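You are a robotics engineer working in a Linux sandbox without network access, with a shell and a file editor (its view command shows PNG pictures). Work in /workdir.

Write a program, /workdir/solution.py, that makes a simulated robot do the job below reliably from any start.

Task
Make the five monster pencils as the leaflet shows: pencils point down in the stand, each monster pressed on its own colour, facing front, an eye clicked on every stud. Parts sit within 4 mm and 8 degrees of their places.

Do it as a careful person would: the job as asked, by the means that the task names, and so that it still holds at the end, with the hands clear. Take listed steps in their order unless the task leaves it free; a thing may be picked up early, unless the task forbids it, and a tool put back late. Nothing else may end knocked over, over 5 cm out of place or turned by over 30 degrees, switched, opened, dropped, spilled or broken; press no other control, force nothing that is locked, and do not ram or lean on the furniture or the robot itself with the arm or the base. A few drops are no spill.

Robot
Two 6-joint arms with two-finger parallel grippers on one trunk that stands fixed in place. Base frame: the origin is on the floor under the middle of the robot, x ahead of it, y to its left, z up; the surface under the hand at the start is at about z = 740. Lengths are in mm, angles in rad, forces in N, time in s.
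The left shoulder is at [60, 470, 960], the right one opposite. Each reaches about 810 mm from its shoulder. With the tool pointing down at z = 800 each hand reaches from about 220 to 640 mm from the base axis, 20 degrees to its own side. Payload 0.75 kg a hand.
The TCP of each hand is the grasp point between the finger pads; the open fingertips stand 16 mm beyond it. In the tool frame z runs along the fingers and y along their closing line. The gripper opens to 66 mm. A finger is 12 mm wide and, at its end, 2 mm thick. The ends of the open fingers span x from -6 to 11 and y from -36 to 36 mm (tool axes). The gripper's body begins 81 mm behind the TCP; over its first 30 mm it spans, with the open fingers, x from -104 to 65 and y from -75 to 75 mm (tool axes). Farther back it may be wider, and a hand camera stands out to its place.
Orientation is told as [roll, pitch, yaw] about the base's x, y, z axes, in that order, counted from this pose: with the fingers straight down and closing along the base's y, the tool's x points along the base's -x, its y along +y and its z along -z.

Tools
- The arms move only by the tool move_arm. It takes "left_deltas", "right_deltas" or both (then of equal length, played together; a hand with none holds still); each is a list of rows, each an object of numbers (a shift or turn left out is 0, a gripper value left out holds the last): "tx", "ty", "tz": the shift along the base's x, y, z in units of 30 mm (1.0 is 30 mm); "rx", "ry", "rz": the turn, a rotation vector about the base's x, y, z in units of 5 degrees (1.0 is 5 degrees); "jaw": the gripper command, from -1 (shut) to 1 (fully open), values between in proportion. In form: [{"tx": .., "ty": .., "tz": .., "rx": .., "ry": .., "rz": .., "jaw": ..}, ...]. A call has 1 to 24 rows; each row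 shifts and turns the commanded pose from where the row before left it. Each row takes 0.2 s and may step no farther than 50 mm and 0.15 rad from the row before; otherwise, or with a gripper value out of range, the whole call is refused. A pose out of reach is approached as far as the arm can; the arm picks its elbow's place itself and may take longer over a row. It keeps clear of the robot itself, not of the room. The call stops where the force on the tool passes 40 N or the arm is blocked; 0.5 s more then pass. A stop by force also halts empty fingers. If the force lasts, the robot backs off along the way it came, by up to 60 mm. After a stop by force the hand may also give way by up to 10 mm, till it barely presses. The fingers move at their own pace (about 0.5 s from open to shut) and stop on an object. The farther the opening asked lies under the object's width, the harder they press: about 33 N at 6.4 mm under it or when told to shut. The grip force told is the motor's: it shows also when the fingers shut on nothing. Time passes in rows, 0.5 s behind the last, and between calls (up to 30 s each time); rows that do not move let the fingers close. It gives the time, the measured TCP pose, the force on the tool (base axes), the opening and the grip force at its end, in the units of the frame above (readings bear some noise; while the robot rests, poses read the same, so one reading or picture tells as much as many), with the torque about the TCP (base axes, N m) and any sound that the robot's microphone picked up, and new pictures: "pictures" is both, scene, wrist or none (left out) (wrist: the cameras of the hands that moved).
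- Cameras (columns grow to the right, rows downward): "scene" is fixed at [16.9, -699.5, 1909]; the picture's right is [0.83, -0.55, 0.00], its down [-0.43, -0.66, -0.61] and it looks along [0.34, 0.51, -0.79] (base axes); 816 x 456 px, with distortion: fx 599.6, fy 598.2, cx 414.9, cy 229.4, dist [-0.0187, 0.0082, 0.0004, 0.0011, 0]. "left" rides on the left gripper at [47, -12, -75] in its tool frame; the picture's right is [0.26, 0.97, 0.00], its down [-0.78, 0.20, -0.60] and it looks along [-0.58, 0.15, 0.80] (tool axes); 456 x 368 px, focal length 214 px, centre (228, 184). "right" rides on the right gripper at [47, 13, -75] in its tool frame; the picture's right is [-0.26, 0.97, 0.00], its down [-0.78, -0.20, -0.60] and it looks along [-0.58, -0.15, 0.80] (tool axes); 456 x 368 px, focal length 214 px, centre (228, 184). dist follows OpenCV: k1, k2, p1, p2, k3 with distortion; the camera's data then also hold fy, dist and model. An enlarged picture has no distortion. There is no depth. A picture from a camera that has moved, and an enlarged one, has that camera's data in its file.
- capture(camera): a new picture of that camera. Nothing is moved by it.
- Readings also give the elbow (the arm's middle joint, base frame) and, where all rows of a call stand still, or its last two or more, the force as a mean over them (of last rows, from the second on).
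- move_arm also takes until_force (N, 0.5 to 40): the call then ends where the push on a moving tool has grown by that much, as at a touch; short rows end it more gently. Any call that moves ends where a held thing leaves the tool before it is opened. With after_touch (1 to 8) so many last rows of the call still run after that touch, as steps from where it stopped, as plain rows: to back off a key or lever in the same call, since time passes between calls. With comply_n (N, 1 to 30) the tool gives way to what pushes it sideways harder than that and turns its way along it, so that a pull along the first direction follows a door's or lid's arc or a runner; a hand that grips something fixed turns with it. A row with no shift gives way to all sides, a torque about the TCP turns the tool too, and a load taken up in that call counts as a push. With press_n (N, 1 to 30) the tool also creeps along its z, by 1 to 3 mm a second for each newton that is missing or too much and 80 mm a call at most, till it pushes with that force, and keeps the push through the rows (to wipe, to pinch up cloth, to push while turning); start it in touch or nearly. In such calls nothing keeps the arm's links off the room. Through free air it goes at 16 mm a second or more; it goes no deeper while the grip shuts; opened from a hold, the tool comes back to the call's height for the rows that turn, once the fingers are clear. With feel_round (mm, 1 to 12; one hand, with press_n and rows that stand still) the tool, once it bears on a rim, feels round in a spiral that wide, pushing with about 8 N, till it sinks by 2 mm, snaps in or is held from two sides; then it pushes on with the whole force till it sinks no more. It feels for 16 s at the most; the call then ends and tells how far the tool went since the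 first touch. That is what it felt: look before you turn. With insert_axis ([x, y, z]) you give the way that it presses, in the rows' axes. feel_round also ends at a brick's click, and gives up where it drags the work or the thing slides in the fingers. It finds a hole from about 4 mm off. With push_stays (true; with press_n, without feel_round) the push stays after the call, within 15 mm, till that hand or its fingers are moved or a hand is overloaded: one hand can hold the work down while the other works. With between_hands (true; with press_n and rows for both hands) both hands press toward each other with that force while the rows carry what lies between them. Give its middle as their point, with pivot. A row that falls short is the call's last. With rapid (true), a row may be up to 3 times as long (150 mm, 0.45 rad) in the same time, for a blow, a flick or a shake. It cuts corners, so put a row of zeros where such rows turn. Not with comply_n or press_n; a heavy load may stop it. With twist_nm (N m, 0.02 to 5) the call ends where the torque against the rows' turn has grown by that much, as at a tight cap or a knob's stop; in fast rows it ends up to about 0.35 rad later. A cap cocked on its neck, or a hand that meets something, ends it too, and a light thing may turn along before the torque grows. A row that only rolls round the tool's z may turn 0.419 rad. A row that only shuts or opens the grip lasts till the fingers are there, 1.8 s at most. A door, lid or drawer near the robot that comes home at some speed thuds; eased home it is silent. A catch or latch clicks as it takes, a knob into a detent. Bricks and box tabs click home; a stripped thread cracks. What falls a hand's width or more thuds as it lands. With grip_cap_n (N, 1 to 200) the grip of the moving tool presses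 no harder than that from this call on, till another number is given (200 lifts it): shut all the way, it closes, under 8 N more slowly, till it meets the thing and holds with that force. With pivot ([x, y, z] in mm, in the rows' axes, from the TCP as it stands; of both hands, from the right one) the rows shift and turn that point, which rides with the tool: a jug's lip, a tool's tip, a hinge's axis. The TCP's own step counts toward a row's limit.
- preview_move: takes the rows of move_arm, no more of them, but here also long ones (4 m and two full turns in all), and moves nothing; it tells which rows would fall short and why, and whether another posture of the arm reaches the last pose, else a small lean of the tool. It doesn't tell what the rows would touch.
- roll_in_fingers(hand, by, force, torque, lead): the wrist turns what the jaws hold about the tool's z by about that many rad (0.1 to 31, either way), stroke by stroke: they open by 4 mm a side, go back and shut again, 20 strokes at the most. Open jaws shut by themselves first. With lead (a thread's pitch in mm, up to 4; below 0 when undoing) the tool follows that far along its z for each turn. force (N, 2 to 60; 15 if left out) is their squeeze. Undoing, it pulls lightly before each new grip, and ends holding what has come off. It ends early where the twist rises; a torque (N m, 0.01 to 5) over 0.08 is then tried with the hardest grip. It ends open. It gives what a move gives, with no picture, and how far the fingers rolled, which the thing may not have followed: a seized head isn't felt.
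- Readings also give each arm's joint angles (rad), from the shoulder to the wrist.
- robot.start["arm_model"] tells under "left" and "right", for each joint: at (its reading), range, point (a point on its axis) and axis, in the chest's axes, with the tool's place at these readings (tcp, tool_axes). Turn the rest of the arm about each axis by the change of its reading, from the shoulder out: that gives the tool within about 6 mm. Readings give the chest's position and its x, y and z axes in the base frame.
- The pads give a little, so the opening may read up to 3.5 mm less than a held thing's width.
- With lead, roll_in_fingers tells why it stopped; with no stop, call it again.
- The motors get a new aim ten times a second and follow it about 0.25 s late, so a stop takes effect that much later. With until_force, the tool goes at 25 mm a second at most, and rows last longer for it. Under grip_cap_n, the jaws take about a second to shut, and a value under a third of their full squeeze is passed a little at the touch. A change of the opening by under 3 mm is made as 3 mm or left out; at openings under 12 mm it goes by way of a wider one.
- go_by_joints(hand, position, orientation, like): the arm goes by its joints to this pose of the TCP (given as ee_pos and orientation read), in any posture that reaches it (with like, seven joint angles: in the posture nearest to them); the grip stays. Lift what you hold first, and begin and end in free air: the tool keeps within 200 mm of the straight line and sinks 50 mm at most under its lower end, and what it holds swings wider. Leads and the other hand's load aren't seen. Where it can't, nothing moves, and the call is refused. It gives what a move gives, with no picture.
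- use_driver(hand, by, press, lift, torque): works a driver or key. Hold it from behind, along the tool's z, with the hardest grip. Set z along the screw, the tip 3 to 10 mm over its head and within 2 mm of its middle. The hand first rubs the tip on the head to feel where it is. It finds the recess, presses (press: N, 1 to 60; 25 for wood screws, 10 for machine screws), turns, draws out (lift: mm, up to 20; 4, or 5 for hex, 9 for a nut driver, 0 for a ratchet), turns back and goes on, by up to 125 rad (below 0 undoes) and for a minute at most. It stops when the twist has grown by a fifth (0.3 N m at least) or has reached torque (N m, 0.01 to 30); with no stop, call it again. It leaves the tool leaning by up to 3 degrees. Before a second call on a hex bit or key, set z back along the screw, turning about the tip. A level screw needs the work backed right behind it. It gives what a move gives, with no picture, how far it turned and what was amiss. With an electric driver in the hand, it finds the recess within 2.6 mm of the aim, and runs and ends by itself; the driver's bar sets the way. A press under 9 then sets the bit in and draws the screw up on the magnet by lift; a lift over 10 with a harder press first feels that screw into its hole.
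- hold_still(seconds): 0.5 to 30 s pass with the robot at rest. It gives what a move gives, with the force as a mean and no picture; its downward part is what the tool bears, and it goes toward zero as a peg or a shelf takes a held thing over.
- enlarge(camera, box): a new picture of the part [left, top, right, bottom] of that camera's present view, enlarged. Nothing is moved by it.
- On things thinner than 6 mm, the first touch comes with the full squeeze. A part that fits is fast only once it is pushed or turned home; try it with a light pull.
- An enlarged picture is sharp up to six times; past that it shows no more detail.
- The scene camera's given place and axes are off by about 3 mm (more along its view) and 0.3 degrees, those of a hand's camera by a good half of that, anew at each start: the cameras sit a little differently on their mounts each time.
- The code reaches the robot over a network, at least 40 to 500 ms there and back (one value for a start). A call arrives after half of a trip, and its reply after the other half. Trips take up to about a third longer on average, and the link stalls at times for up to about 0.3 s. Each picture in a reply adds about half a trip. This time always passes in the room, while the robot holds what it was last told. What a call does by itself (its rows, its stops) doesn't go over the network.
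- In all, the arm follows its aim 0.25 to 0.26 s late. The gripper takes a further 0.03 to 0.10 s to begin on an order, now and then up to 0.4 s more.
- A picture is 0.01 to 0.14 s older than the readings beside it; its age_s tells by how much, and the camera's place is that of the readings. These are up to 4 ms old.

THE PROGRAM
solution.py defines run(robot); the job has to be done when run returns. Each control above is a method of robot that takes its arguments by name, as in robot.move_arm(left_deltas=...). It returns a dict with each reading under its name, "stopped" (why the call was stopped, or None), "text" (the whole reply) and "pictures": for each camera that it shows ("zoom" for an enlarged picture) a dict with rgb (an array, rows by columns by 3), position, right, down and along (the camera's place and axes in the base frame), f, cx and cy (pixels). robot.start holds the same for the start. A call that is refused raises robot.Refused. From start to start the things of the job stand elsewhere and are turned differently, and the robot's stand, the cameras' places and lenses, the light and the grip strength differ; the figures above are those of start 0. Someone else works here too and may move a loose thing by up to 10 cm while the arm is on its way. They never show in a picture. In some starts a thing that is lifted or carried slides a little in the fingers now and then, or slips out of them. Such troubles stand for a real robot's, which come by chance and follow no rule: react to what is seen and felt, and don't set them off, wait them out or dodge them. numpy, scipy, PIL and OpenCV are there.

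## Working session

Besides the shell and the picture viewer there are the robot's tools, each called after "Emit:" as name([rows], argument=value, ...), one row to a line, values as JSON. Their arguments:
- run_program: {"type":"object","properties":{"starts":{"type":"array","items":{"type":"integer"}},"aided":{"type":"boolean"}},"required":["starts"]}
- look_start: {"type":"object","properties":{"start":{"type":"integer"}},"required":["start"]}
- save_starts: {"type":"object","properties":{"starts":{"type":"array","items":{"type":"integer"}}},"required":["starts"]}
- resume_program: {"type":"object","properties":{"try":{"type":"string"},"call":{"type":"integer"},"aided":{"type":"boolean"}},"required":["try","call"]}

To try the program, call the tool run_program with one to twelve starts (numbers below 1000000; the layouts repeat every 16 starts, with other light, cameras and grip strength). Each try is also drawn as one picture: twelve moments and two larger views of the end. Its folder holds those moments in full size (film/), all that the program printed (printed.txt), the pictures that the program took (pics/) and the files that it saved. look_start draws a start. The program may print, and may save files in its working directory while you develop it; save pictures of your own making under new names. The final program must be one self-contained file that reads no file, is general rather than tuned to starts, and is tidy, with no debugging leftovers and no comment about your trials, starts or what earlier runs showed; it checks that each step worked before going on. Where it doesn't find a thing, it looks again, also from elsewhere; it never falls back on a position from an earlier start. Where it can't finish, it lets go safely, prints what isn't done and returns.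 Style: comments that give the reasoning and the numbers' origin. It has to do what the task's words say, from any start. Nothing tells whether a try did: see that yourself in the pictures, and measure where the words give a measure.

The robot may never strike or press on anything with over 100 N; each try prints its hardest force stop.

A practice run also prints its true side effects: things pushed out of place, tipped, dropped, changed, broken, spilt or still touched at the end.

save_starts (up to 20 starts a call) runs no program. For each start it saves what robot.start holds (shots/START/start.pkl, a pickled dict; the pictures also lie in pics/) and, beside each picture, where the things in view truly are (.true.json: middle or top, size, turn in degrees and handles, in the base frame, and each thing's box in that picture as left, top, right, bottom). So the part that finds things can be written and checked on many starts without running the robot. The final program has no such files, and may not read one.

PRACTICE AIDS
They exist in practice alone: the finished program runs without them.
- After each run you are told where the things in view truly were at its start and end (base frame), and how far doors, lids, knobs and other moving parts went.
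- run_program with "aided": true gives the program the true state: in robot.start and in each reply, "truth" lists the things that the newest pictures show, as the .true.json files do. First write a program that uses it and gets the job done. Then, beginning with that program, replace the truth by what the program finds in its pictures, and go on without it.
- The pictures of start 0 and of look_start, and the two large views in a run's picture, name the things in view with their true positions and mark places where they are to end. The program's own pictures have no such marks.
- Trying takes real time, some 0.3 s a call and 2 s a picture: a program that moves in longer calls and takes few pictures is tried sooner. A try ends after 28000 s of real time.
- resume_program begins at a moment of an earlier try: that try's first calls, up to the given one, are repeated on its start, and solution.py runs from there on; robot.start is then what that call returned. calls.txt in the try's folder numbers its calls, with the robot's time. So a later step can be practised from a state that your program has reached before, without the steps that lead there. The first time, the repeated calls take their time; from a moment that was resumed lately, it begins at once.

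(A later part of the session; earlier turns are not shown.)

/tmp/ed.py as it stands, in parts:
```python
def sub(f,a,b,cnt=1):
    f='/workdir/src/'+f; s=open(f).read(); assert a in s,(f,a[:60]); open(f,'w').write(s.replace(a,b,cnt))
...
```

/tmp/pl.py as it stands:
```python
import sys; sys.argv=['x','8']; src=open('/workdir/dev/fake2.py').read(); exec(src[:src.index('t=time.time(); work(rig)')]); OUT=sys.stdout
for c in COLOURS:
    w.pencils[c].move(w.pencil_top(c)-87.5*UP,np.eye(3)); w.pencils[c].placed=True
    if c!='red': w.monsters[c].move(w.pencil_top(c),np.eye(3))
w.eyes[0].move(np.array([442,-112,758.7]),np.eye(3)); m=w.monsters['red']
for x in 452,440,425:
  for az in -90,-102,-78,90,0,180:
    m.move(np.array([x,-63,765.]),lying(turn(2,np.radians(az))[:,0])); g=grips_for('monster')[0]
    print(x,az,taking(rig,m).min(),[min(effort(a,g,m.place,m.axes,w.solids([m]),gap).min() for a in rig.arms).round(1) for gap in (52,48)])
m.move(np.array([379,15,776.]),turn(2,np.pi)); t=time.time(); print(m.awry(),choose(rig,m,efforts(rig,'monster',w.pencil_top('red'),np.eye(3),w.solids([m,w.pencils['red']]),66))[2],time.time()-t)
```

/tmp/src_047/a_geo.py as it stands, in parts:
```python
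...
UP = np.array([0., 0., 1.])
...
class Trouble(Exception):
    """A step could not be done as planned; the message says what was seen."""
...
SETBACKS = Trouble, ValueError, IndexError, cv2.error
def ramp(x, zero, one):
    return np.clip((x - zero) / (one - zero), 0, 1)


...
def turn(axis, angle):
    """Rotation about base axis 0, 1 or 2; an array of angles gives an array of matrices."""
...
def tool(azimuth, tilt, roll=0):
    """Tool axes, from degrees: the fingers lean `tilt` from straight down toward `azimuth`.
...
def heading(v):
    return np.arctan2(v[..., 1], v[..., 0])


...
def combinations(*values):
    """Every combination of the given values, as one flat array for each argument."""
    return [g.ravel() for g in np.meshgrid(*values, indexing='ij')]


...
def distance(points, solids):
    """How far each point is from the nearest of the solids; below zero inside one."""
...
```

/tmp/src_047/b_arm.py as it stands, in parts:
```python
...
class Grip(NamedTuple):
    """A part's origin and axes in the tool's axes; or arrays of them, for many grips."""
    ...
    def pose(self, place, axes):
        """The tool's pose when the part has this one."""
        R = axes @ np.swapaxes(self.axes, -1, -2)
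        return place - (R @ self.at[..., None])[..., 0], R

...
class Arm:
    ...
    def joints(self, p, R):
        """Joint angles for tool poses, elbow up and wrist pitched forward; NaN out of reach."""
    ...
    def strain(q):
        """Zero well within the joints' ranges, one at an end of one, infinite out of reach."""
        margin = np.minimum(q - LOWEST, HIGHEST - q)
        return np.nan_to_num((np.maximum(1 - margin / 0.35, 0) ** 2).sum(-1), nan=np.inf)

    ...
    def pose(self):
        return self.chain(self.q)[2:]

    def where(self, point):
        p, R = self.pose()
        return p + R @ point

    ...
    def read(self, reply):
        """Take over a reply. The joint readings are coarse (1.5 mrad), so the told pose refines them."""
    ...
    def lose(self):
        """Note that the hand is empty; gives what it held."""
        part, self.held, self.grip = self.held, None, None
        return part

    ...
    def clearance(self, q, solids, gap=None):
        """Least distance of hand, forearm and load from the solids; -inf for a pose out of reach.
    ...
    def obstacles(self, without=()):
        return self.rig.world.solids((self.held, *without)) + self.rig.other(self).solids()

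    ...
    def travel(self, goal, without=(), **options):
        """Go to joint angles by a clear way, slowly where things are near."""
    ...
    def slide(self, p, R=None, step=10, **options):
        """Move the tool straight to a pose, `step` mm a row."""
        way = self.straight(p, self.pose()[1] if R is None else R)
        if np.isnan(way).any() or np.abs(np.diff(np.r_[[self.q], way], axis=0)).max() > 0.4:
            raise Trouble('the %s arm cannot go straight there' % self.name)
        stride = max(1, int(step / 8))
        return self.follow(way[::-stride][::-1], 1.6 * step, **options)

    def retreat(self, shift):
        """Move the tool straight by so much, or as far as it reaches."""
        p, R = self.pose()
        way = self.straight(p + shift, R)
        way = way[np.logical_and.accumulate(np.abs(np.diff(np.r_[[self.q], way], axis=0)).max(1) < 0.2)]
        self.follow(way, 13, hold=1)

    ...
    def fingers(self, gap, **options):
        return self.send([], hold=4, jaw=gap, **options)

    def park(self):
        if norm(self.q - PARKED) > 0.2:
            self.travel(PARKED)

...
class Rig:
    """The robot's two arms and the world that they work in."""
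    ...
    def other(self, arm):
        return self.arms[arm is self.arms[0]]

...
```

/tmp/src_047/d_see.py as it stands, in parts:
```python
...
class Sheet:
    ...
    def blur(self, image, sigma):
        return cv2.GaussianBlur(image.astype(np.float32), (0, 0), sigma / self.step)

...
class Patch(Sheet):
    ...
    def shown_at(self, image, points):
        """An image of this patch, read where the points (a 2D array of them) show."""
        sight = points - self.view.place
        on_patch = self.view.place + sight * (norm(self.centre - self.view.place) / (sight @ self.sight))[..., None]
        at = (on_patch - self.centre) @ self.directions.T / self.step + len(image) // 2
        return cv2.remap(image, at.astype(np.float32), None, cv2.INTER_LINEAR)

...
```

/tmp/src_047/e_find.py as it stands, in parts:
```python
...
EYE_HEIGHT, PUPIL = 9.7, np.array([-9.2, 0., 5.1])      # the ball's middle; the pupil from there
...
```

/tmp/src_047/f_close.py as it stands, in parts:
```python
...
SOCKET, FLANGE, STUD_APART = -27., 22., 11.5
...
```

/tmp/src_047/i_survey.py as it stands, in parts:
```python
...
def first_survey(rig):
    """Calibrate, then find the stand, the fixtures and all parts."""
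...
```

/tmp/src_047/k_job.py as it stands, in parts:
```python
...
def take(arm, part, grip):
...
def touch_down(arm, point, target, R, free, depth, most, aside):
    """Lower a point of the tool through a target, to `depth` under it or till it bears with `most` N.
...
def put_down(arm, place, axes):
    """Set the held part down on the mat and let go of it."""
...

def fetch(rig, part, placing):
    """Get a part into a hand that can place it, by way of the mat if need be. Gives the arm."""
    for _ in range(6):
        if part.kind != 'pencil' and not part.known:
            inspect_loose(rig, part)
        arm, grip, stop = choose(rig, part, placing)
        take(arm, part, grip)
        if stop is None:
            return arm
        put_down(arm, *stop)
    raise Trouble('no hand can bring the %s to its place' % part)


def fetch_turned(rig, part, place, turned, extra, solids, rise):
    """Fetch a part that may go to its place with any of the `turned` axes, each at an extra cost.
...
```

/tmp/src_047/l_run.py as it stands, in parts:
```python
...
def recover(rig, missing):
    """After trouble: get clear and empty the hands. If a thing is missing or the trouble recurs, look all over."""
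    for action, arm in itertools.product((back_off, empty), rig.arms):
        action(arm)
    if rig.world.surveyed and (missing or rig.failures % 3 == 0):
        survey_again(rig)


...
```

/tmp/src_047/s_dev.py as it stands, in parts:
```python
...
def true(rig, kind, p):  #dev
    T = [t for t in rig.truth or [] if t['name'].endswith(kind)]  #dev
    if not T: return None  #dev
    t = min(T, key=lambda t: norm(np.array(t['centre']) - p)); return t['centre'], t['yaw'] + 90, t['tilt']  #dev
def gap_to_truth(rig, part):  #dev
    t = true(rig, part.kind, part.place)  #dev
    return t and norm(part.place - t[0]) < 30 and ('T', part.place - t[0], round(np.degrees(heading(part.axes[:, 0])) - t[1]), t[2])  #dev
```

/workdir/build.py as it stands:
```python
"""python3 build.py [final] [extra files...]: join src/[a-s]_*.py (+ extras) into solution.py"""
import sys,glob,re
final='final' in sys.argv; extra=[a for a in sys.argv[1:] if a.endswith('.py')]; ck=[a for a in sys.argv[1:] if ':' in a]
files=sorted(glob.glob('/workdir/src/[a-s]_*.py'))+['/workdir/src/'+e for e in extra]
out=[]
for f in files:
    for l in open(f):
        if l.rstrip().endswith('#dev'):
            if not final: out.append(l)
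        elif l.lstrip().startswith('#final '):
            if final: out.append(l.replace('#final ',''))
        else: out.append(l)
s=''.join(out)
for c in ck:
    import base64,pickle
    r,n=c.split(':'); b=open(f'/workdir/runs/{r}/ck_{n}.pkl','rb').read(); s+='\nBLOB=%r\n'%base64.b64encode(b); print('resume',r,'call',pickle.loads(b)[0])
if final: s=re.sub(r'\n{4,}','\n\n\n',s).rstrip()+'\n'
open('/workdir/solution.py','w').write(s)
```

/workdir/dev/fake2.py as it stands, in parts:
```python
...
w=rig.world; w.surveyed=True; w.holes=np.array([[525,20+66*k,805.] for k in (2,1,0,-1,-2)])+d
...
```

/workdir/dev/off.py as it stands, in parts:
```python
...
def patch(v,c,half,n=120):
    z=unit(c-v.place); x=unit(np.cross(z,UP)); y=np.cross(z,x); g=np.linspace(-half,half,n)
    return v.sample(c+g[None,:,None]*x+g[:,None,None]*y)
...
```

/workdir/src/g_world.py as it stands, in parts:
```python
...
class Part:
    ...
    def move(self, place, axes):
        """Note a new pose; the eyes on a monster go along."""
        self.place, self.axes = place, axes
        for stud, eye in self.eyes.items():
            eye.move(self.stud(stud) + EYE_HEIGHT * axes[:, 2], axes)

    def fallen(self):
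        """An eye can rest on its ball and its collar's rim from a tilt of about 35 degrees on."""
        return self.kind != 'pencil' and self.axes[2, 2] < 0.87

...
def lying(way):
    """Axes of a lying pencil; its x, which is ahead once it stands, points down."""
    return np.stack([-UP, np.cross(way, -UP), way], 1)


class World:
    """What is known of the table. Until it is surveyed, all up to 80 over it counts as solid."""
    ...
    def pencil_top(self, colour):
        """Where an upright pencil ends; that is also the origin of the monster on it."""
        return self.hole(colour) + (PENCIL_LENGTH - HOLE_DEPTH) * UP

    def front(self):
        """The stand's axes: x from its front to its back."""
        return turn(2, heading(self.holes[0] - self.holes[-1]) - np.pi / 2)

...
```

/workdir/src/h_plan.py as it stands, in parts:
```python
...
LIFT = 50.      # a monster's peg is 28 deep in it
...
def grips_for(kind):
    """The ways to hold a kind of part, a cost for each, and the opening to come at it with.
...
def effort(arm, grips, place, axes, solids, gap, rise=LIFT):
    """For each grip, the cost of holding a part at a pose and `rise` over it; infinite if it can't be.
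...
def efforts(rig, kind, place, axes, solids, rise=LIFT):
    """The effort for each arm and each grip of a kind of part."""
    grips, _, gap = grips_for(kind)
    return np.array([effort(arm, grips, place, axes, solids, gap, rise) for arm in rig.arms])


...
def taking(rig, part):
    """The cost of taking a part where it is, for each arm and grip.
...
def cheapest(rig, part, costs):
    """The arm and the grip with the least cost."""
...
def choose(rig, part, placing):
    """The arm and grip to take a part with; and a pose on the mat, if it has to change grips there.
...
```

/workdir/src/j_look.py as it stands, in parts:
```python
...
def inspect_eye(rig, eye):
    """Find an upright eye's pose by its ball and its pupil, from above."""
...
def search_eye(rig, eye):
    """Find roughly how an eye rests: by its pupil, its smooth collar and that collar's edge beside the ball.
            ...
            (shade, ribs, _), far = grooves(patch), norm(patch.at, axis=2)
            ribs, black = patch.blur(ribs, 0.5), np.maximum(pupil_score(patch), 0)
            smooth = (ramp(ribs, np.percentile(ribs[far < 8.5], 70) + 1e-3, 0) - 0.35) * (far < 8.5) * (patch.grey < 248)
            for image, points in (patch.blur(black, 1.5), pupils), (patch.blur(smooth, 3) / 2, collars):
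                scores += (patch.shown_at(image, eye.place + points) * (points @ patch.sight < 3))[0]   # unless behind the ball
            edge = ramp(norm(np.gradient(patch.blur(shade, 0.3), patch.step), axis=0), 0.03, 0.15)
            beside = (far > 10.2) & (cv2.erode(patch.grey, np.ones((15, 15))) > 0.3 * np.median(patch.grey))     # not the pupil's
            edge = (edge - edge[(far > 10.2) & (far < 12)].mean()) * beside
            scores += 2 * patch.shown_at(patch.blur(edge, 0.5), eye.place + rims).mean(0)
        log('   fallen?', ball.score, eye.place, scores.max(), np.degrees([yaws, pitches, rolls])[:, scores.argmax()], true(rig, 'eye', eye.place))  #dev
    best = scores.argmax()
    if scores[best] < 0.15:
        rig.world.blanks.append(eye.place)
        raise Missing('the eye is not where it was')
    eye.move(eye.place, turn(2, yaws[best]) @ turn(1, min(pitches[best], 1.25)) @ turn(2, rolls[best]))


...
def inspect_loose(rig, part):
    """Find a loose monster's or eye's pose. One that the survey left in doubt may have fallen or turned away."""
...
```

View /tmp/s2.png

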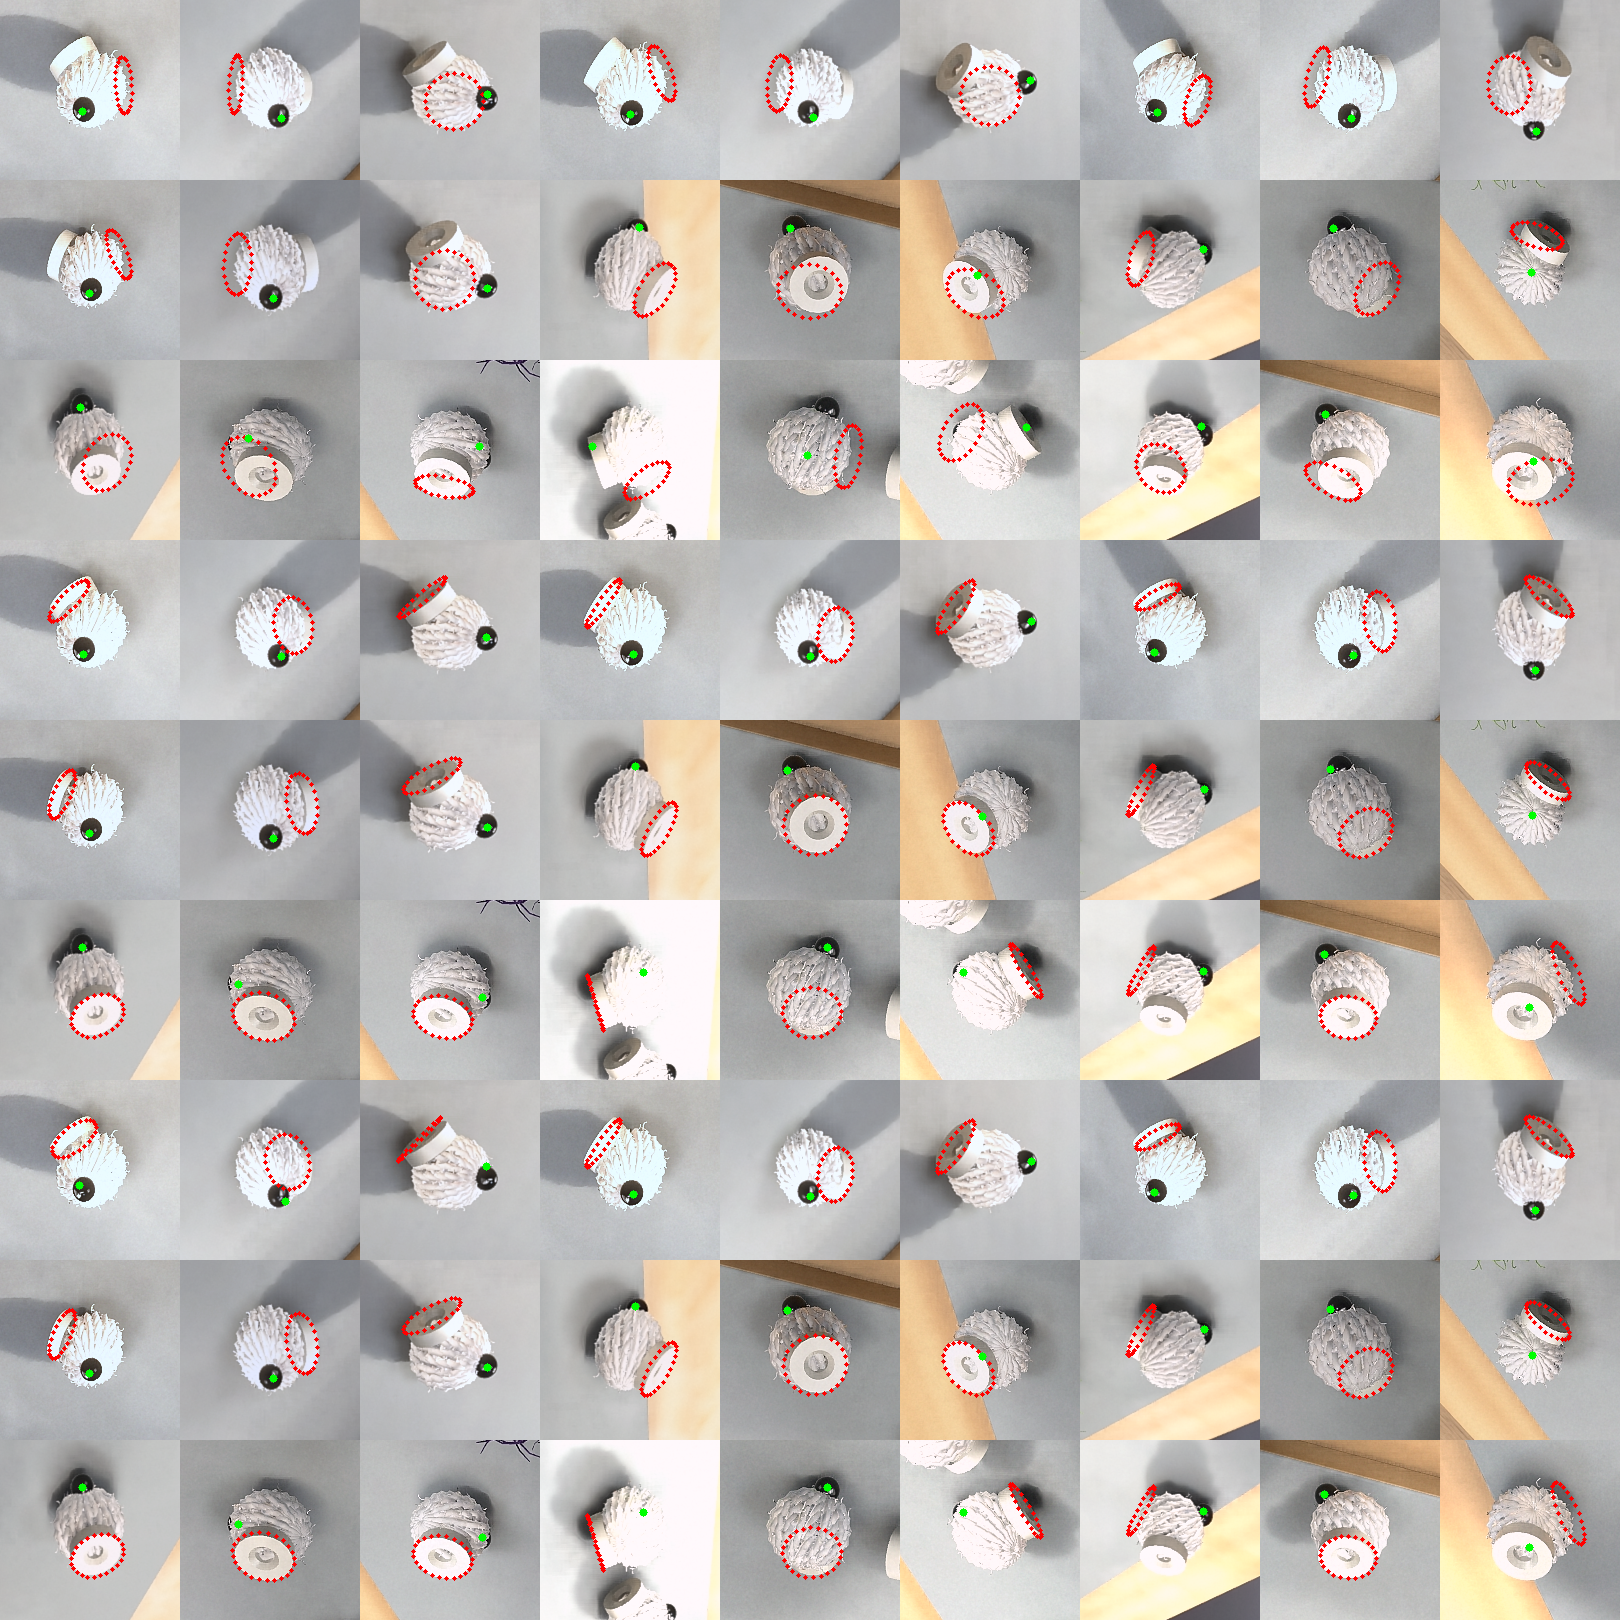

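```bash
cd /workdir && python3 - <<'EOF'
exec(open('/workdir/dev/ed.py').read())
sub('j_look.py','scores += 2 * patch.shown_at(patch.blur(edge','scores += 0.8 * patch.shown_at(patch.blur(edge')
sub('j_look.py','''    best = scores.argmax()
''','''    best = np.argmax(scores + 0.1 * (pitches == 0))       # in doubt it stands
''')
sub('g_world.py','''        """An eye can rest on its ball and its collar's rim from a tilt of about 35 degrees on."""
''','''        """Whether a monster or an eye is tilted by over 30 degrees."""
''')
sub('k_job.py','''def fetch(rig, part, placing):''','''def drag_clear(rig, monster):
    """Drag a lying monster that no hand can grip by 45, toward open mat, with shut fingertips pressed on it.

    They bear 8 from its middle toward its studs, so that these swing toward the robot, as the grips need.
    """
    world, tip, solids = rig.world, np.array([2.5, 0, 16]), rig.world.solids([monster])
    top = monster.place + 8 * monster.axes[:, 2] + (monster.place[2] - world.level) * UP
    ways = turn(2, np.radians(np.arange(0, 360, 30)))[:, :, 0]
    room = distance(monster.place + np.multiply.outer([22, 45], ways), solids[1:])
    ahead = (world.holes[2] - monster.place - 45 * ways) @ world.front()[:, 0]      # the mat ends at 195
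    way = 45 * ways[np.argmin(ramp(room, 55, 10).sum(0) + 3 * ramp(ahead, 155, 185) + 0.3 * ways[:, 0]
                              + (ways @ monster.axes[:, 2] < -0.7))]
    azimuth, tilt = combinations(np.arange(-180, 180, 30.), (0, 15, 30))
    R = tool(azimuth, tilt)
    holds = Grip(np.tile(tip, (len(R), 1)), np.swapaxes(R, 1, 2))
    costs = np.array([tilt / 30 + sum(effort(arm, holds, at, np.eye(3), solids, 0) for at in (top, top + way))
                      for arm in rig.arms])
    if not np.isfinite(costs.min()):
        raise Trouble('no hand can get at the %s' % monster)
    side, index = np.unravel_index(costs.argmin(), costs.shape)
    arm, R = rig.arms[side], R[index]
    monster.known, rig.heard = False, ''
    rig.other(arm).park()
    arm.travel(arm.joints(top + LIFT * UP - R @ tip, R), jaw=0, hold=4)
    touch_down(arm, tip, top, R, 10, 9, 3, 1.5)
    log('   DRAG', way, arm.where(tip) - top, arm.force, tilt[index], true(rig, 'monster', monster.place))  #dev
    arm.slide(arm.pose()[0] + way, R, step=4, hold=1)
    log('   DRAGGED', arm.where(tip) - top, arm.force)  #dev
    arm.retreat(60 * UP)
    monster.move(monster.place + 0.7 * way, monster.axes)       # it trails the fingers


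def fetch(rig, part, placing):''')
sub('k_job.py','''        arm, grip, stop = choose(rig, part, placing)
        take(arm, part, grip)
''','''        try:
            arm, grip, stop = choose(rig, part, placing)
        except Trouble:
            if part.kind != 'monster' or not part.fallen():
                raise
            drag_clear(rig, part)
            continue
        take(arm, part, grip)
''')
EOF
cat > src/t_12.py <<'EOF'


def run(robot):
    rig = Rig(robot, World()); first_survey(rig); w = rig.world; rng = np.random.default_rng(int(rig.time * 10))
    x, y = w.holes[2][:2]; case = 'A' if x > 500 and y < 45 else 'B' if y < 45 else 'C' if x < 500 else 'D'
    log('CASE', case); rig.tag = 'prep'

    def get(part, placing):
        for attempt in range(3):
            try:
                log('==', part, rig.time); rig.tag = 'search %s' % part
                arm = fetch(rig, part, placing); log('FETCHED', part, gap_to_truth(rig, part)); return arm
            except SETBACKS as t:
                log('TROUBLE', t); print('Trouble', t)
                if not isinstance(t, Trouble): import traceback; log(traceback.format_exc()); print('CRASH')
                if rig.calls > 330: return
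                recover(rig, isinstance(t, Missing))

    try:
        if case != 'C':
            m = w.monsters['green' if case != 'A' else 'red']; inspect_loose(rig, m); g = grips_for('monster')[0]; solids = w.solids([m])
            if case == 'B': poses = [(np.array([x - 145, y, w.level - SOCKET]), turn(2, a)) for a in (3.14, 2.8, -2.8)]
            else: poses = [(np.array([x - 68, y - 50 * (case == 'A'), w.level + h]), lying(np.array([0, s, 0.]))) for h in (25, 35, 45) for s in (-1, 1)]
            for place, axes in poses:
                cost = taking(rig, m) + [effort(a, g, place, axes, solids, 46) for a in rig.arms]
                if np.isfinite(cost.min()): break
            arm, grip = cheapest(rig, m, cost); take(arm, m, grip)
            if case == 'B': put_down(arm, place, axes)
            else:
                p, R = arm.grip.pose(place, axes); arm.travel(arm.joints(p + 40 * UP, R), hold=1); arm.slide(p, R, hold=2)
                arm.lose(); arm.fingers(48); arm.retreat(70 * UP); m.move(np.r_[place[:2], w.level + 27], np.eye(3))
            m.doubt, m.known = 1., False; log('SET', place, axes[:, 2])
            get(m, efforts(rig, 'monster', w.pencil_top('orange'), np.eye(3), w.solids([m]), 66))
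            rig.arms[0].held is None and rig.arms[1].held is None or log('HELD')
        else:
            eyes = sorted(w.eyes, key=lambda e: -e.place[1])
            for e in eyes[1:5]:
                e.doubt = 1.
                try: search_eye(rig, e); log('UPRIGHT?', e.axes[2, 2], np.degrees(heading(e.axes[:, 0])), true(rig, 'eye', e.place))
                except Trouble as t: log('T', t)
            part = eyes[0]; inspect_eye(rig, part)
            grips = grips_for('eye')[0]; arm, grip = cheapest(rig, part, taking(rig, part) + 3 * (np.abs(grips.axes[:, 1, 2]) > 0.1)); take(arm, part, grip)
            spot, best = np.r_[x - 130, y, w.level + 22], []
            for a, t, r in zip(*combinations(np.arange(-180, 180, 15.), np.arange(0, 61, 10.), (0, 180))):
                R = tool(a, t, r); axes = R @ arm.grip.axes; q = arm.joints(spot - R @ arm.grip.at, R)
                if arm.strain(q) < 1 and arm.clearance(q, arm.obstacles(), 40)[0] > 2: best.append((abs(axes[2, 2] - 0.15), q))
            arm.travel(min(best, key=lambda b: b[0])[1], hold=2); arm.lose(); arm.fingers(40); arm.retreat(60 * UP)
            part.move(np.r_[spot[:2], w.level + EYE_HEIGHT], np.eye(3)); part.doubt, part.known = 1., False
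            get(part, efforts(rig, 'eye', w.pencil_top('orange') + 32 * UP, np.eye(3), w.solids([part]), 32))
    except Exception:
        import traceback; log(traceback.format_exc()); print('CRASH')
EOF
python3 build.py t_12.py && cat >> /tmp/pl.py <<'EOF'
log=lambda *a: _log(*a) if 'DRAG' in a[0] else None
for x,az in (452,-102),(452,-90),(452,0),(400,0),(370,20):
    m.move(np.array([x,-63,765.]),lying(turn(2,np.radians(az))[:,0])); drag_clear(rig,m)
EOF
sed -i 's/^for x in 452,440,425:/for x in ():/' /tmp/pl.py; python3 /tmp/pl.py
```

```text
  choose 2.83 inf (array([405., -20., 776.]), np.float64(-90.0))
  grip red monster right az 180.0 tilt 34.0 slant 0.0 xz -0.56 cost 0.74
True (array([405., -20., 776.]), array([[ 0.,  1.,  0.],
       [-1.,  0.,  0.],
       [ 0.,  0.,  1.]])) 1.6985392570495605
   DRAG [-39.   22.5   0. ] [ -0.3  -0.3 -11.2] [0 0 0] 0 None
   DRAGGED [-39.5  22.  -11.3] [0 0 0]
   DRAG [-39.   22.5   0. ] [ -0.3  -0.3 -11.2] [0 0 0] 0 None
   DRAGGED [-39.5  22.  -11.3] [0 0 0]
   DRAG [-22.5  39.    0. ] [ -0.   -0.1 -10.4] [0 0 0] 30 None
   DRAGGED [-22.6  38.7 -10.4] [0 0 0]
   DRAG [-22.5  39.    0. ] [ -0.3  -0.4 -10.8] [0 0 0] 15 None
   DRAGGED [-23.1  38.2 -10.9] [0 0 0]
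   DRAG [ 0. 45.  0.] [ -0.1  -0.1 -10.6] [0 0 0] 15 None
   DRAGGED [ -0.3  44.6 -10.6] [0 0 0]
```

Emit:
run_program(starts=[264,259,262,261], aided=true)

```text
start 264: the program ran to its end; ended at 298 s after 96 calls; force stops 0; side effects: none; picture: runs/048_start264/film.png
truly, at the start (base frame, mm): class pencil middle [507.0, 347.0, 767.0], turned -90.0 degrees; class pencil middle [507.0, 233.0, 767.0], turned -90.0 degrees; class pencil middle [507.0, 385.0, 767.0], turned -90.0 degrees; class pencil middle [507.0, 309.0, 767.0], turned -90.0 degrees; class pencil middle [507.0, 271.0, 767.0], turned -90.0 degrees; knitted monster middle [530.0, -242.0, 792.0], turned -81.0 degrees; snap-on eye middle [443.0, -112.0, 758.0], turned -16.0 degrees; knitted monster middle [615.0, -205.0, 792.0], turned -90.0 degrees; snap-on eye middle [432.0, -172.0, 758.0], turned -107.0 degrees; snap-on eye middle [445.0, -237.0, 758.0], turned -149.0 degrees; knitted monster middle [530.0, -317.0, 792.0], turned -93.0 degrees; snap-on eye middle [432.0, -276.0, 758.0], turned -97.0 degrees; snap-on eye middle [377.0, -145.0, 758.0], turned -126.0 degrees; knitted monster middle [615.0, -355.0, 792.0], turned -104.0 degrees; snap-on eye middle [377.0, -199.0, 758.0], turned -50.0 degrees; knitted monster middle [615.0, -280.0, 792.0], turned -85.0 degrees
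truly, at the end (base frame, mm): class pencil middle [507.0, 347.0, 767.0], turned -90.0 degrees; class pencil middle [507.0, 233.0, 767.0], turned -90.0 degrees; class pencil middle [507.0, 385.0, 767.0], turned -90.0 degrees; class pencil middle [507.0, 309.0, 767.0], turned -90.0 degrees; class pencil middle [507.0, 271.0, 767.0], turned -90.0 degrees; knitted monster middle [530.0, -242.0, 792.0], turned -81.0 degrees; snap-on eye middle [443.0, -112.0, 758.0], turned -16.0 degrees; knitted monster middle [615.0, -205.0, 792.0], turned -90.0 degrees; snap-on eye middle [432.0, -172.0, 758.0], turned -107.0 degrees; snap-on eye middle [445.0, -237.0, 758.0], turned -149.0 degrees; knitted monster middle [530.0, -317.0, 792.0], turned -93.0 degrees; snap-on eye middle [432.0, -276.0, 758.0], turned -97.0 degrees; snap-on eye middle [377.0, -145.0, 758.0], turned -126.0 degrees; knitted monster middle [615.0, -355.0, 792.0], turned -104.0 degrees; snap-on eye middle [377.0, -199.0, 758.0], turned -50.0 degrees; knitted monster middle [615.0, -280.0, 792.0], turned -85.0 degrees
CRASH

start 259: the program ran to its end; ended at 867 s after 295 calls; force stops 0; side effects: none; picture: runs/048_start259/film.png
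truly, at the start (base frame, mm): class pencil middle [457.0, 347.0, 767.0], turned -90.0 degrees; class pencil middle [457.0, 233.0, 767.0], turned -90.0 degrees; class pencil middle [457.0, 385.0, 767.0], turned -90.0 degrees; class pencil middle [457.0, 309.0, 767.0], turned -90.0 degrees; class pencil middle [457.0, 271.0, 767.0], turned -90.0 degrees; knitted monster middle [480.0, -242.0, 792.0], turned -81.0 degrees; snap-on eye middle [394.0, -118.0, 758.0], turned -151.0 degrees; knitted monster middle [565.0, -205.0, 792.0], turned -90.0 degrees; snap-on eye middle [382.0, -172.0, 758.0], turned -107.0 degrees; snap-on eye middle [382.0, -223.0, 758.0], turned -126.0 degrees; knitted monster middle [480.0, -317.0, 792.0], turned -93.0 degrees; snap-on eye middle [382.0, -276.0, 758.0], turned -97.0 degrees; snap-on eye middle [327.0, -145.0, 758.0], turned -126.0 degrees; knitted monster middle [565.0, -355.0, 792.0], turned -104.0 degrees; snap-on eye middle [327.0, -199.0, 758.0], turned -50.0 degrees; knitted monster middle [565.0, -280.0, 792.0], turned -85.0 degrees
truly, at the end (base frame, mm): class pencil middle [457.0, 347.0, 767.0], turned -90.0 degrees; class pencil middle [457.0, 233.0, 767.0], turned -90.0 degrees; class pencil middle [457.0, 385.0, 767.0], turned -90.0 degrees; class pencil middle [457.0, 309.0, 767.0], turned -90.0 degrees; class pencil middle [457.0, 271.0, 767.0], turned -90.0 degrees; knitted monster middle [331.0, 22.0, 776.0], turned 89.0 degrees; snap-on eye middle [394.0, -118.0, 758.0], turned -152.0 degrees; knitted monster middle [565.0, -205.0, 792.0], turned -90.0 degrees; snap-on eye middle [382.0, -172.0, 758.0], turned -107.0 degrees; snap-on eye middle [382.0, -223.0, 758.0], turned -126.0 degrees; knitted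 monster middle [480.0, -317.0, 792.0], turned -94.0 degrees; snap-on eye middle [382.0, -276.0, 758.0], turned -97.0 degrees; snap-on eye middle [327.0, -145.0, 758.0], turned -126.0 degrees; knitted monster middle [565.0, -355.0, 792.0], turned -104.0 degrees; snap-on eye middle [327.0, -199.0, 758.0], turned -50.0 degrees; knitted monster middle [565.0, -280.0, 792.0], turned -85.0 degrees
Trouble the green monster is not as it should be
Trouble the green monster is not as it should be
Trouble the green monster is not as it should be

start 262: the program ran to its end; ended at 888 s after 275 calls; force stops 0; side effects: none; picture: runs/048_start262/film.png
truly, at the start (base frame, mm): class pencil middle [457.0, 447.0, 767.0], turned -90.0 degrees; class pencil middle [457.0, 333.0, 767.0], turned -90.0 degrees; class pencil middle [457.0, 485.0, 767.0], turned -90.0 degrees; class pencil middle [457.0, 409.0, 767.0], turned -90.0 degrees; class pencil middle [457.0, 371.0, 767.0], turned -90.0 degrees; knitted monster middle [480.0, -142.0, 792.0], turned -81.0 degrees; snap-on eye middle [382.0, -20.0, 758.0], turned -65.0 degrees; knitted monster middle [565.0, -105.0, 792.0], turned -90.0 degrees; snap-on eye middle [371.0, -70.0, 758.0], turned 173.0 degrees; snap-on eye middle [382.0, -123.0, 758.0], turned -126.0 degrees; knitted monster middle [480.0, -217.0, 792.0], turned -93.0 degrees; snap-on eye middle [382.0, -176.0, 758.0], turned -97.0 degrees; snap-on eye middle [327.0, -45.0, 758.0], turned -126.0 degrees; knitted monster middle [565.0, -255.0, 792.0], turned -104.0 degrees; snap-on eye middle [327.0, -99.0, 758.0], turned -50.0 degrees; knitted monster middle [565.0, -180.0, 792.0], turned -85.0 degrees
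truly, at the end (base frame, mm): class pencil middle [457.0, 447.0, 767.0], turned -90.0 degrees; class pencil middle [457.0, 333.0, 767.0], turned -90.0 degrees; class pencil middle [457.0, 485.0, 767.0], turned -90.0 degrees; class pencil middle [457.0, 409.0, 767.0], turned -90.0 degrees; class pencil middle [457.0, 371.0, 767.0], turned -90.0 degrees; knitted monster middle [480.0, -142.0, 792.0], turned -81.0 degrees; snap-on eye middle [343.0, 99.0, 758.0], turned -153.0 degrees; knitted monster middle [565.0, -105.0, 792.0], turned -90.0 degrees; snap-on eye middle [371.0, -70.0, 758.0], turned 173.0 degrees; snap-on eye middle [382.0, -123.0, 758.0], turned -126.0 degrees; knitted monster middle [480.0, -217.0, 792.0], turned -93.0 degrees; snap-on eye middle [382.0, -176.0, 758.0], turned -97.0 degrees; snap-on eye middle [327.0, -45.0, 758.0], turned -126.0 degrees; knitted monster middle [565.0, -255.0, 792.0], turned -104.0 degrees; snap-on eye middle [327.0, -99.0, 758.0], turned -50.0 degrees; knitted monster middle [565.0, -180.0, 792.0], turned -85.0 degrees
Trouble no hand can bring the white eye to its place
Trouble no hand can bring the white eye to its place
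Trouble no hand can bring the white eye to its place

start 261: the program ran to its end; ended at 824 s after 326 calls; force stops 0; side effects: mp monster green is still touched; picture: runs/048_start261/film.png
truly, at the start (base frame, mm): class pencil middle [507.0, 397.0, 767.0], turned -90.0 degrees; class pencil middle [507.0, 283.0, 767.0], turned -90.0 degrees; class pencil middle [507.0, 435.0, 767.0], turned -90.0 degrees; class pencil middle [507.0, 359.0, 767.0], turned -90.0 degrees; class pencil middle [507.0, 321.0, 767.0], turned -90.0 degrees; knitted monster middle [530.0, -192.0, 792.0], turned -81.0 degrees; snap-on eye middle [419.0, -56.0, 758.0], turned 112.0 degrees; knitted monster middle [615.0, -155.0, 792.0], turned -90.0 degrees; snap-on eye middle [432.0, -122.0, 758.0], turned -107.0 degrees; snap-on eye middle [432.0, -173.0, 758.0], turned -126.0 degrees; knitted monster middle [530.0, -267.0, 792.0], turned -93.0 degrees; snap-on eye middle [432.0, -226.0, 758.0], turned -97.0 degrees; snap-on eye middle [377.0, -95.0, 758.0], turned -126.0 degrees; knitted monster middle [615.0, -305.0, 792.0], turned -104.0 degrees; snap-on eye middle [377.0, -149.0, 758.0], turned -50.0 degrees; knitted monster middle [615.0, -230.0, 792.0], turned -85.0 degrees
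truly, at the end (base frame, mm): class pencil middle [508.0, 397.0, 767.0], turned -90.0 degrees; class pencil middle [508.0, 283.0, 767.0], turned -90.0 degrees; class pencil middle [508.0, 435.0, 767.0], turned -90.0 degrees; class pencil middle [508.0, 359.0, 767.0], turned -90.0 degrees; class pencil middle [508.0, 321.0, 767.0], turned -90.0 degrees; knitted monster middle [429.0, 34.0, 828.0], turned -81.0 degrees; snap-on eye middle [419.0, -56.0, 758.0], turned 112.0 degrees; knitted monster middle [615.0, -155.0, 792.0], turned -90.0 degrees; snap-on eye middle [432.0, -122.0, 758.0], turned -107.0 degrees; snap-on eye middle [432.0, -173.0, 758.0], turned -126.0 degrees; knitted monster middle [531.0, -267.0, 792.0], turned -93.0 degrees; snap-on eye middle [432.0, -226.0, 758.0], turned -97.0 degrees; snap-on eye middle [377.0, -96.0, 758.0], turned -126.0 degrees; knitted monster middle [615.0, -305.0, 792.0], turned -103.0 degrees; snap-on eye middle [377.0, -149.0, 758.0], turned -50.0 degrees; knitted monster middle [616.0, -230.0, 792.0], turned -85.0 degrees
```

```bash
cd /workdir && python3 build.py final; for n in 264 259 262 261; do echo "#### $n"; grep -E "CASE|^== |SET|fallen\?|faces|  monster \[|UPRIGHT|  eye \[|DRAG|TROUBLE|choose|FETCHED|Trouble|Error|gripped|relaxed" runs/048_start$n/o.txt | cut -c1-190; done
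```

```text
#### 264
CASE A
   monster [ 617.5 -276.8  791.5] 4.69 pair 6.0 scores 0.71 0.41 0.31 miss 0.05 lean [0. 0.] ([615.0, -280.0, 792.0], 5.0, 0)
    raise Trouble('the thing at %s is not as expected' % guess.round())
<run_path>.Trouble: the thing at [ 618. -277.  814.] is not as expected
#### 259
CASE B
   monster [ 481.4 -241.7  792.2] 10.59 pair 0.0 scores 0.74 0.48 0.57 miss 0.2 lean [0. 0.] ([480.0, -242.0, 792.0], 9.0, 0)
   gripped green monster 38.1 [ 0.2 -0.6  1.6] [ 0.2 -0.7  1.2] ('T', array([ 2.5,  1. , -0.9]), 2, 0)
   relaxed [331.4  21.2 778.4] -179.8 [-0.3  0.2  0.3] 38.1 ('T', array([-0.6, -0.8,  2.4]), -359, 1)
SET [331.  23. 776.] [0. 0. 1.]
== green monster 366.9
   fallen? [332.3  23.6 768.3] 3.34 0.36 0.36 -31.0 ([331.0, 22.0, 776.0], 179.0, 1)
   faces [[ 154.8   18.7]
   monster [334.8  22.  774.2] 24.52 pair 9.85 scores 0.83 0.45 0.04 miss 0.46 lean [0. 0.] ([331.0, 22.0, 776.0], 179.0, 1)
TROUBLE the green monster is not as it should be
== green monster 524.0
   fallen? [332.4  23.5 768. ] 2.98 0.33 0.33 -51.94 ([331.0, 22.0, 776.0], 179.0, 1)
   faces [[ 159.3   25. ]
   monster [334.9  24.  773.2] -59.26 pair -21.01 scores 0.83 0.45 0.02 miss 0.63 lean [0. 0.] ([331.0, 22.0, 776.0], 179.0, 1)
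TROUBLE the green monster is not as it should be
== green monster 694.2
   fallen? [332.3  23.6 768.1] 3.13 0.34 0.34 -76.88 ([331.0, 22.0, 776.0], 179.0, 1)
   faces [[ 150.2   28.4]
   monster [334.6  24.4 773.1] -0.0 pair -9.74 scores 0.82 0.45 0.03 miss 0.59 lean [0. 0.] ([331.0, 22.0, 776.0], 179.0, 1)
TROUBLE the green monster is not as it should be
#### 262
CASE C
   fallen? 1.12 [323.5 -43.9 757.2] 0.21 [ 70.  24. 270.] ([327.0, -45.0, 758.0], -36.0, 0)
   fallen? 0.97 [325.6 -45.2 757.2] 0.55 [ 60.  12. 270.] ([327.0, -45.0, 758.0], -36.0, 0)
   fallen? 0.83 [321.7 -46.8 757.2] 0.82 [220.  12. 100.] ([327.0, -45.0, 758.0], -36.0, 0)
UPRIGHT? 1.0 -30.0 ([327.0, -45.0, 758.0], -36.0, 0)
   fallen? 0.93 [366.4 -68.8 757.2] 0.29 [160.  24.  90.] ([371.0, -70.0, 758.0], 263.0, 0)
   fallen? 0.97 [368.6 -70.4 757.2] 0.52 [160.  24.  90.] ([371.0, -70.0, 758.0], 263.0, 0)
   fallen? 0.85 [363.9 -71.  757.2] 0.91 [160.  24.  90.] ([371.0, -70.0, 758.0], 263.0, 0)
UPRIGHT? 0.91 -110.0 ([371.0, -70.0, 758.0], 263.0, 0)
   fallen? 0.96 [323.5 -95.4 757.2] 0.33 [140.  24. 280.] ([327.0, -99.0, 758.0], 40.0, 0)
   fallen? 0.79 [326.2 -97.8 757.2] 0.58 [ 0.  0. 40.] ([327.0, -99.0, 758.0], 40.0, 0)
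   fallen? 0.95 [321.7 -98.  757.2] 0.8 [ 0.  0. 40.] ([327.0, -99.0, 758.0], 40.0, 0)
UPRIGHT? 1.0 40.0 ([327.0, -99.0, 758.0], 40.0, 0)
   fallen? 0.9 [ 379.4 -121.1  757.2] 0.22 [120.  72. 340.] ([382.0, -123.0, 758.0], -36.0, 0)
   fallen? 1.01 [ 381.9 -123.3  757.2] 0.58 [ 60.  24. 280.] ([382.0, -123.0, 758.0], -36.0, 0)
   fallen? 0.79 [ 376.9 -123.3  757.2] 0.83 [ 60.  12. 270.] ([382.0, -123.0, 758.0], -36.0, 0)
UPRIGHT? 1.0 -30.0 ([382.0, -123.0, 758.0], -36.0, 0)
   eye [377.5 -17.4 757.2] 24.1 scores 1.03 0.54 9.45 ([382.0, -20.0, 758.0], 25.0, 0)
   gripped white eye 17.4 [ 0.6  0.1 -0.2] [ 0.4 -0.3 -0.4] ('T', array([-2.5,  2. , -0.7]), -1, 0)
== white eye 556.4
   fallen? 0.55 [337.8 101.1 757.2] 0.37 [130. 168. 200.] ([343.0, 99.0, 758.0], -63.0, 153)
   fallen? 1.06 [338.5 101.1 757.2] 0.58 [200. 156. 250.] ([343.0, 99.0, 758.0], -63.0, 153)
   fallen? 0.94 [335.3 100.5 757.2] 0.72 [200. 156. 250.] ([343.0, 99.0, 758.0], -63.0, 153)
  choose inf inf None
TROUBLE no hand can bring the white eye to its place
== white eye 677.1
  choose inf inf None
TROUBLE no hand can bring the white eye to its place
== white eye 783.2
  choose inf inf None
TROUBLE no hand can bring the white eye to its place
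#### 261
CASE D
   monster [ 524.9 -193.7  788.5] 9.48 pair 0.0 scores 0.82 0.61 0.61 miss 0.09 lean [0. 0.] ([530.0, -192.0, 792.0], 9.0, 0)
   gripped green monster 38.8 [-0.1  0.  -0.6] [ 0.2 -0.1 -0.9] ('T', array([-4.3, -1.4, -4.8]), 1, 1)
SET [452.   73.  789.5] [ 0. -1.  0.]
== green monster 332.2
   fallen? [462.8  74.9 767.7] 2.3 0.0 0.11 -86.43 ([470.0, 66.0, 770.0], 29.0, 99)
  choose inf inf None
   DRAG [-45.   0.   0.] [ 0.8 -0.8 -0.1] [-9.5  8.   6.7] 15 ([471.0, 66.0, 770.0], 31.0, 101)
   DRAGGED [-44.5   1.4  -7.2] [ 9.7 -8.8 -4.7]
   fallen? [440.8  74.9 764.7] 1.87 0.0 0.27 -80.35 ([447.0, 67.0, 769.0], -81.0, 87)
  choose inf inf None
   DRAG [-45.   0.   0.] [ 0.6 -0.5 -2.1] [-4.   3.1  9.2] 15 ([448.0, 67.0, 769.0], -81.0, 87)
   DRAGGED [-49.1   3.1 -13.2] [ 9.  -9.4 -4.1]
   fallen? [429.1  70.8 763.6] 1.49 0.0 0.22 -81.94 ([435.0, 63.0, 768.0], -81.0, 95)
  choose 5.64 inf (array([425. ,  33. , 771.5]), np.float64(0.0))
   gripped green monster 42.0 [-0.3 -0.3 -0.4] [ 2.2  0.8 -0.6] ('T', array([-6.9,  9.8, -2.4]), -98, 94)
   relaxed [425.2  34.1 763.1] 0.47 [1.  2.2 1.2] 42.0 ('T', array([ -4.8,  -0.9, -12.9]), -8, 4)
   fallen? [423.6  36.4 765.6] 2.02 0.35 0.35 -5.85 ([429.0, 34.0, 776.0], 8.0, 1)
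   faces [[  72.7   16.1]
   monster [425.1  33.8 772.6] 8.65 pair 8.57 scores 0.91 0.5 0.63 miss 1.88 lean [0. 0.] ([429.0, 34.0, 776.0], 8.0, 1)
  choose 0.87 0.87 None
   gripped green monster 43.2 [-0.9 -0.5 -0.7] [ 0.1 -0.1 -0.8] ('T', array([-5.4,  2. , -4.3]), 1, 2)
FETCHED green monster ('T', array([-4.7,  2.7, -4.8]), 0, 2)
```

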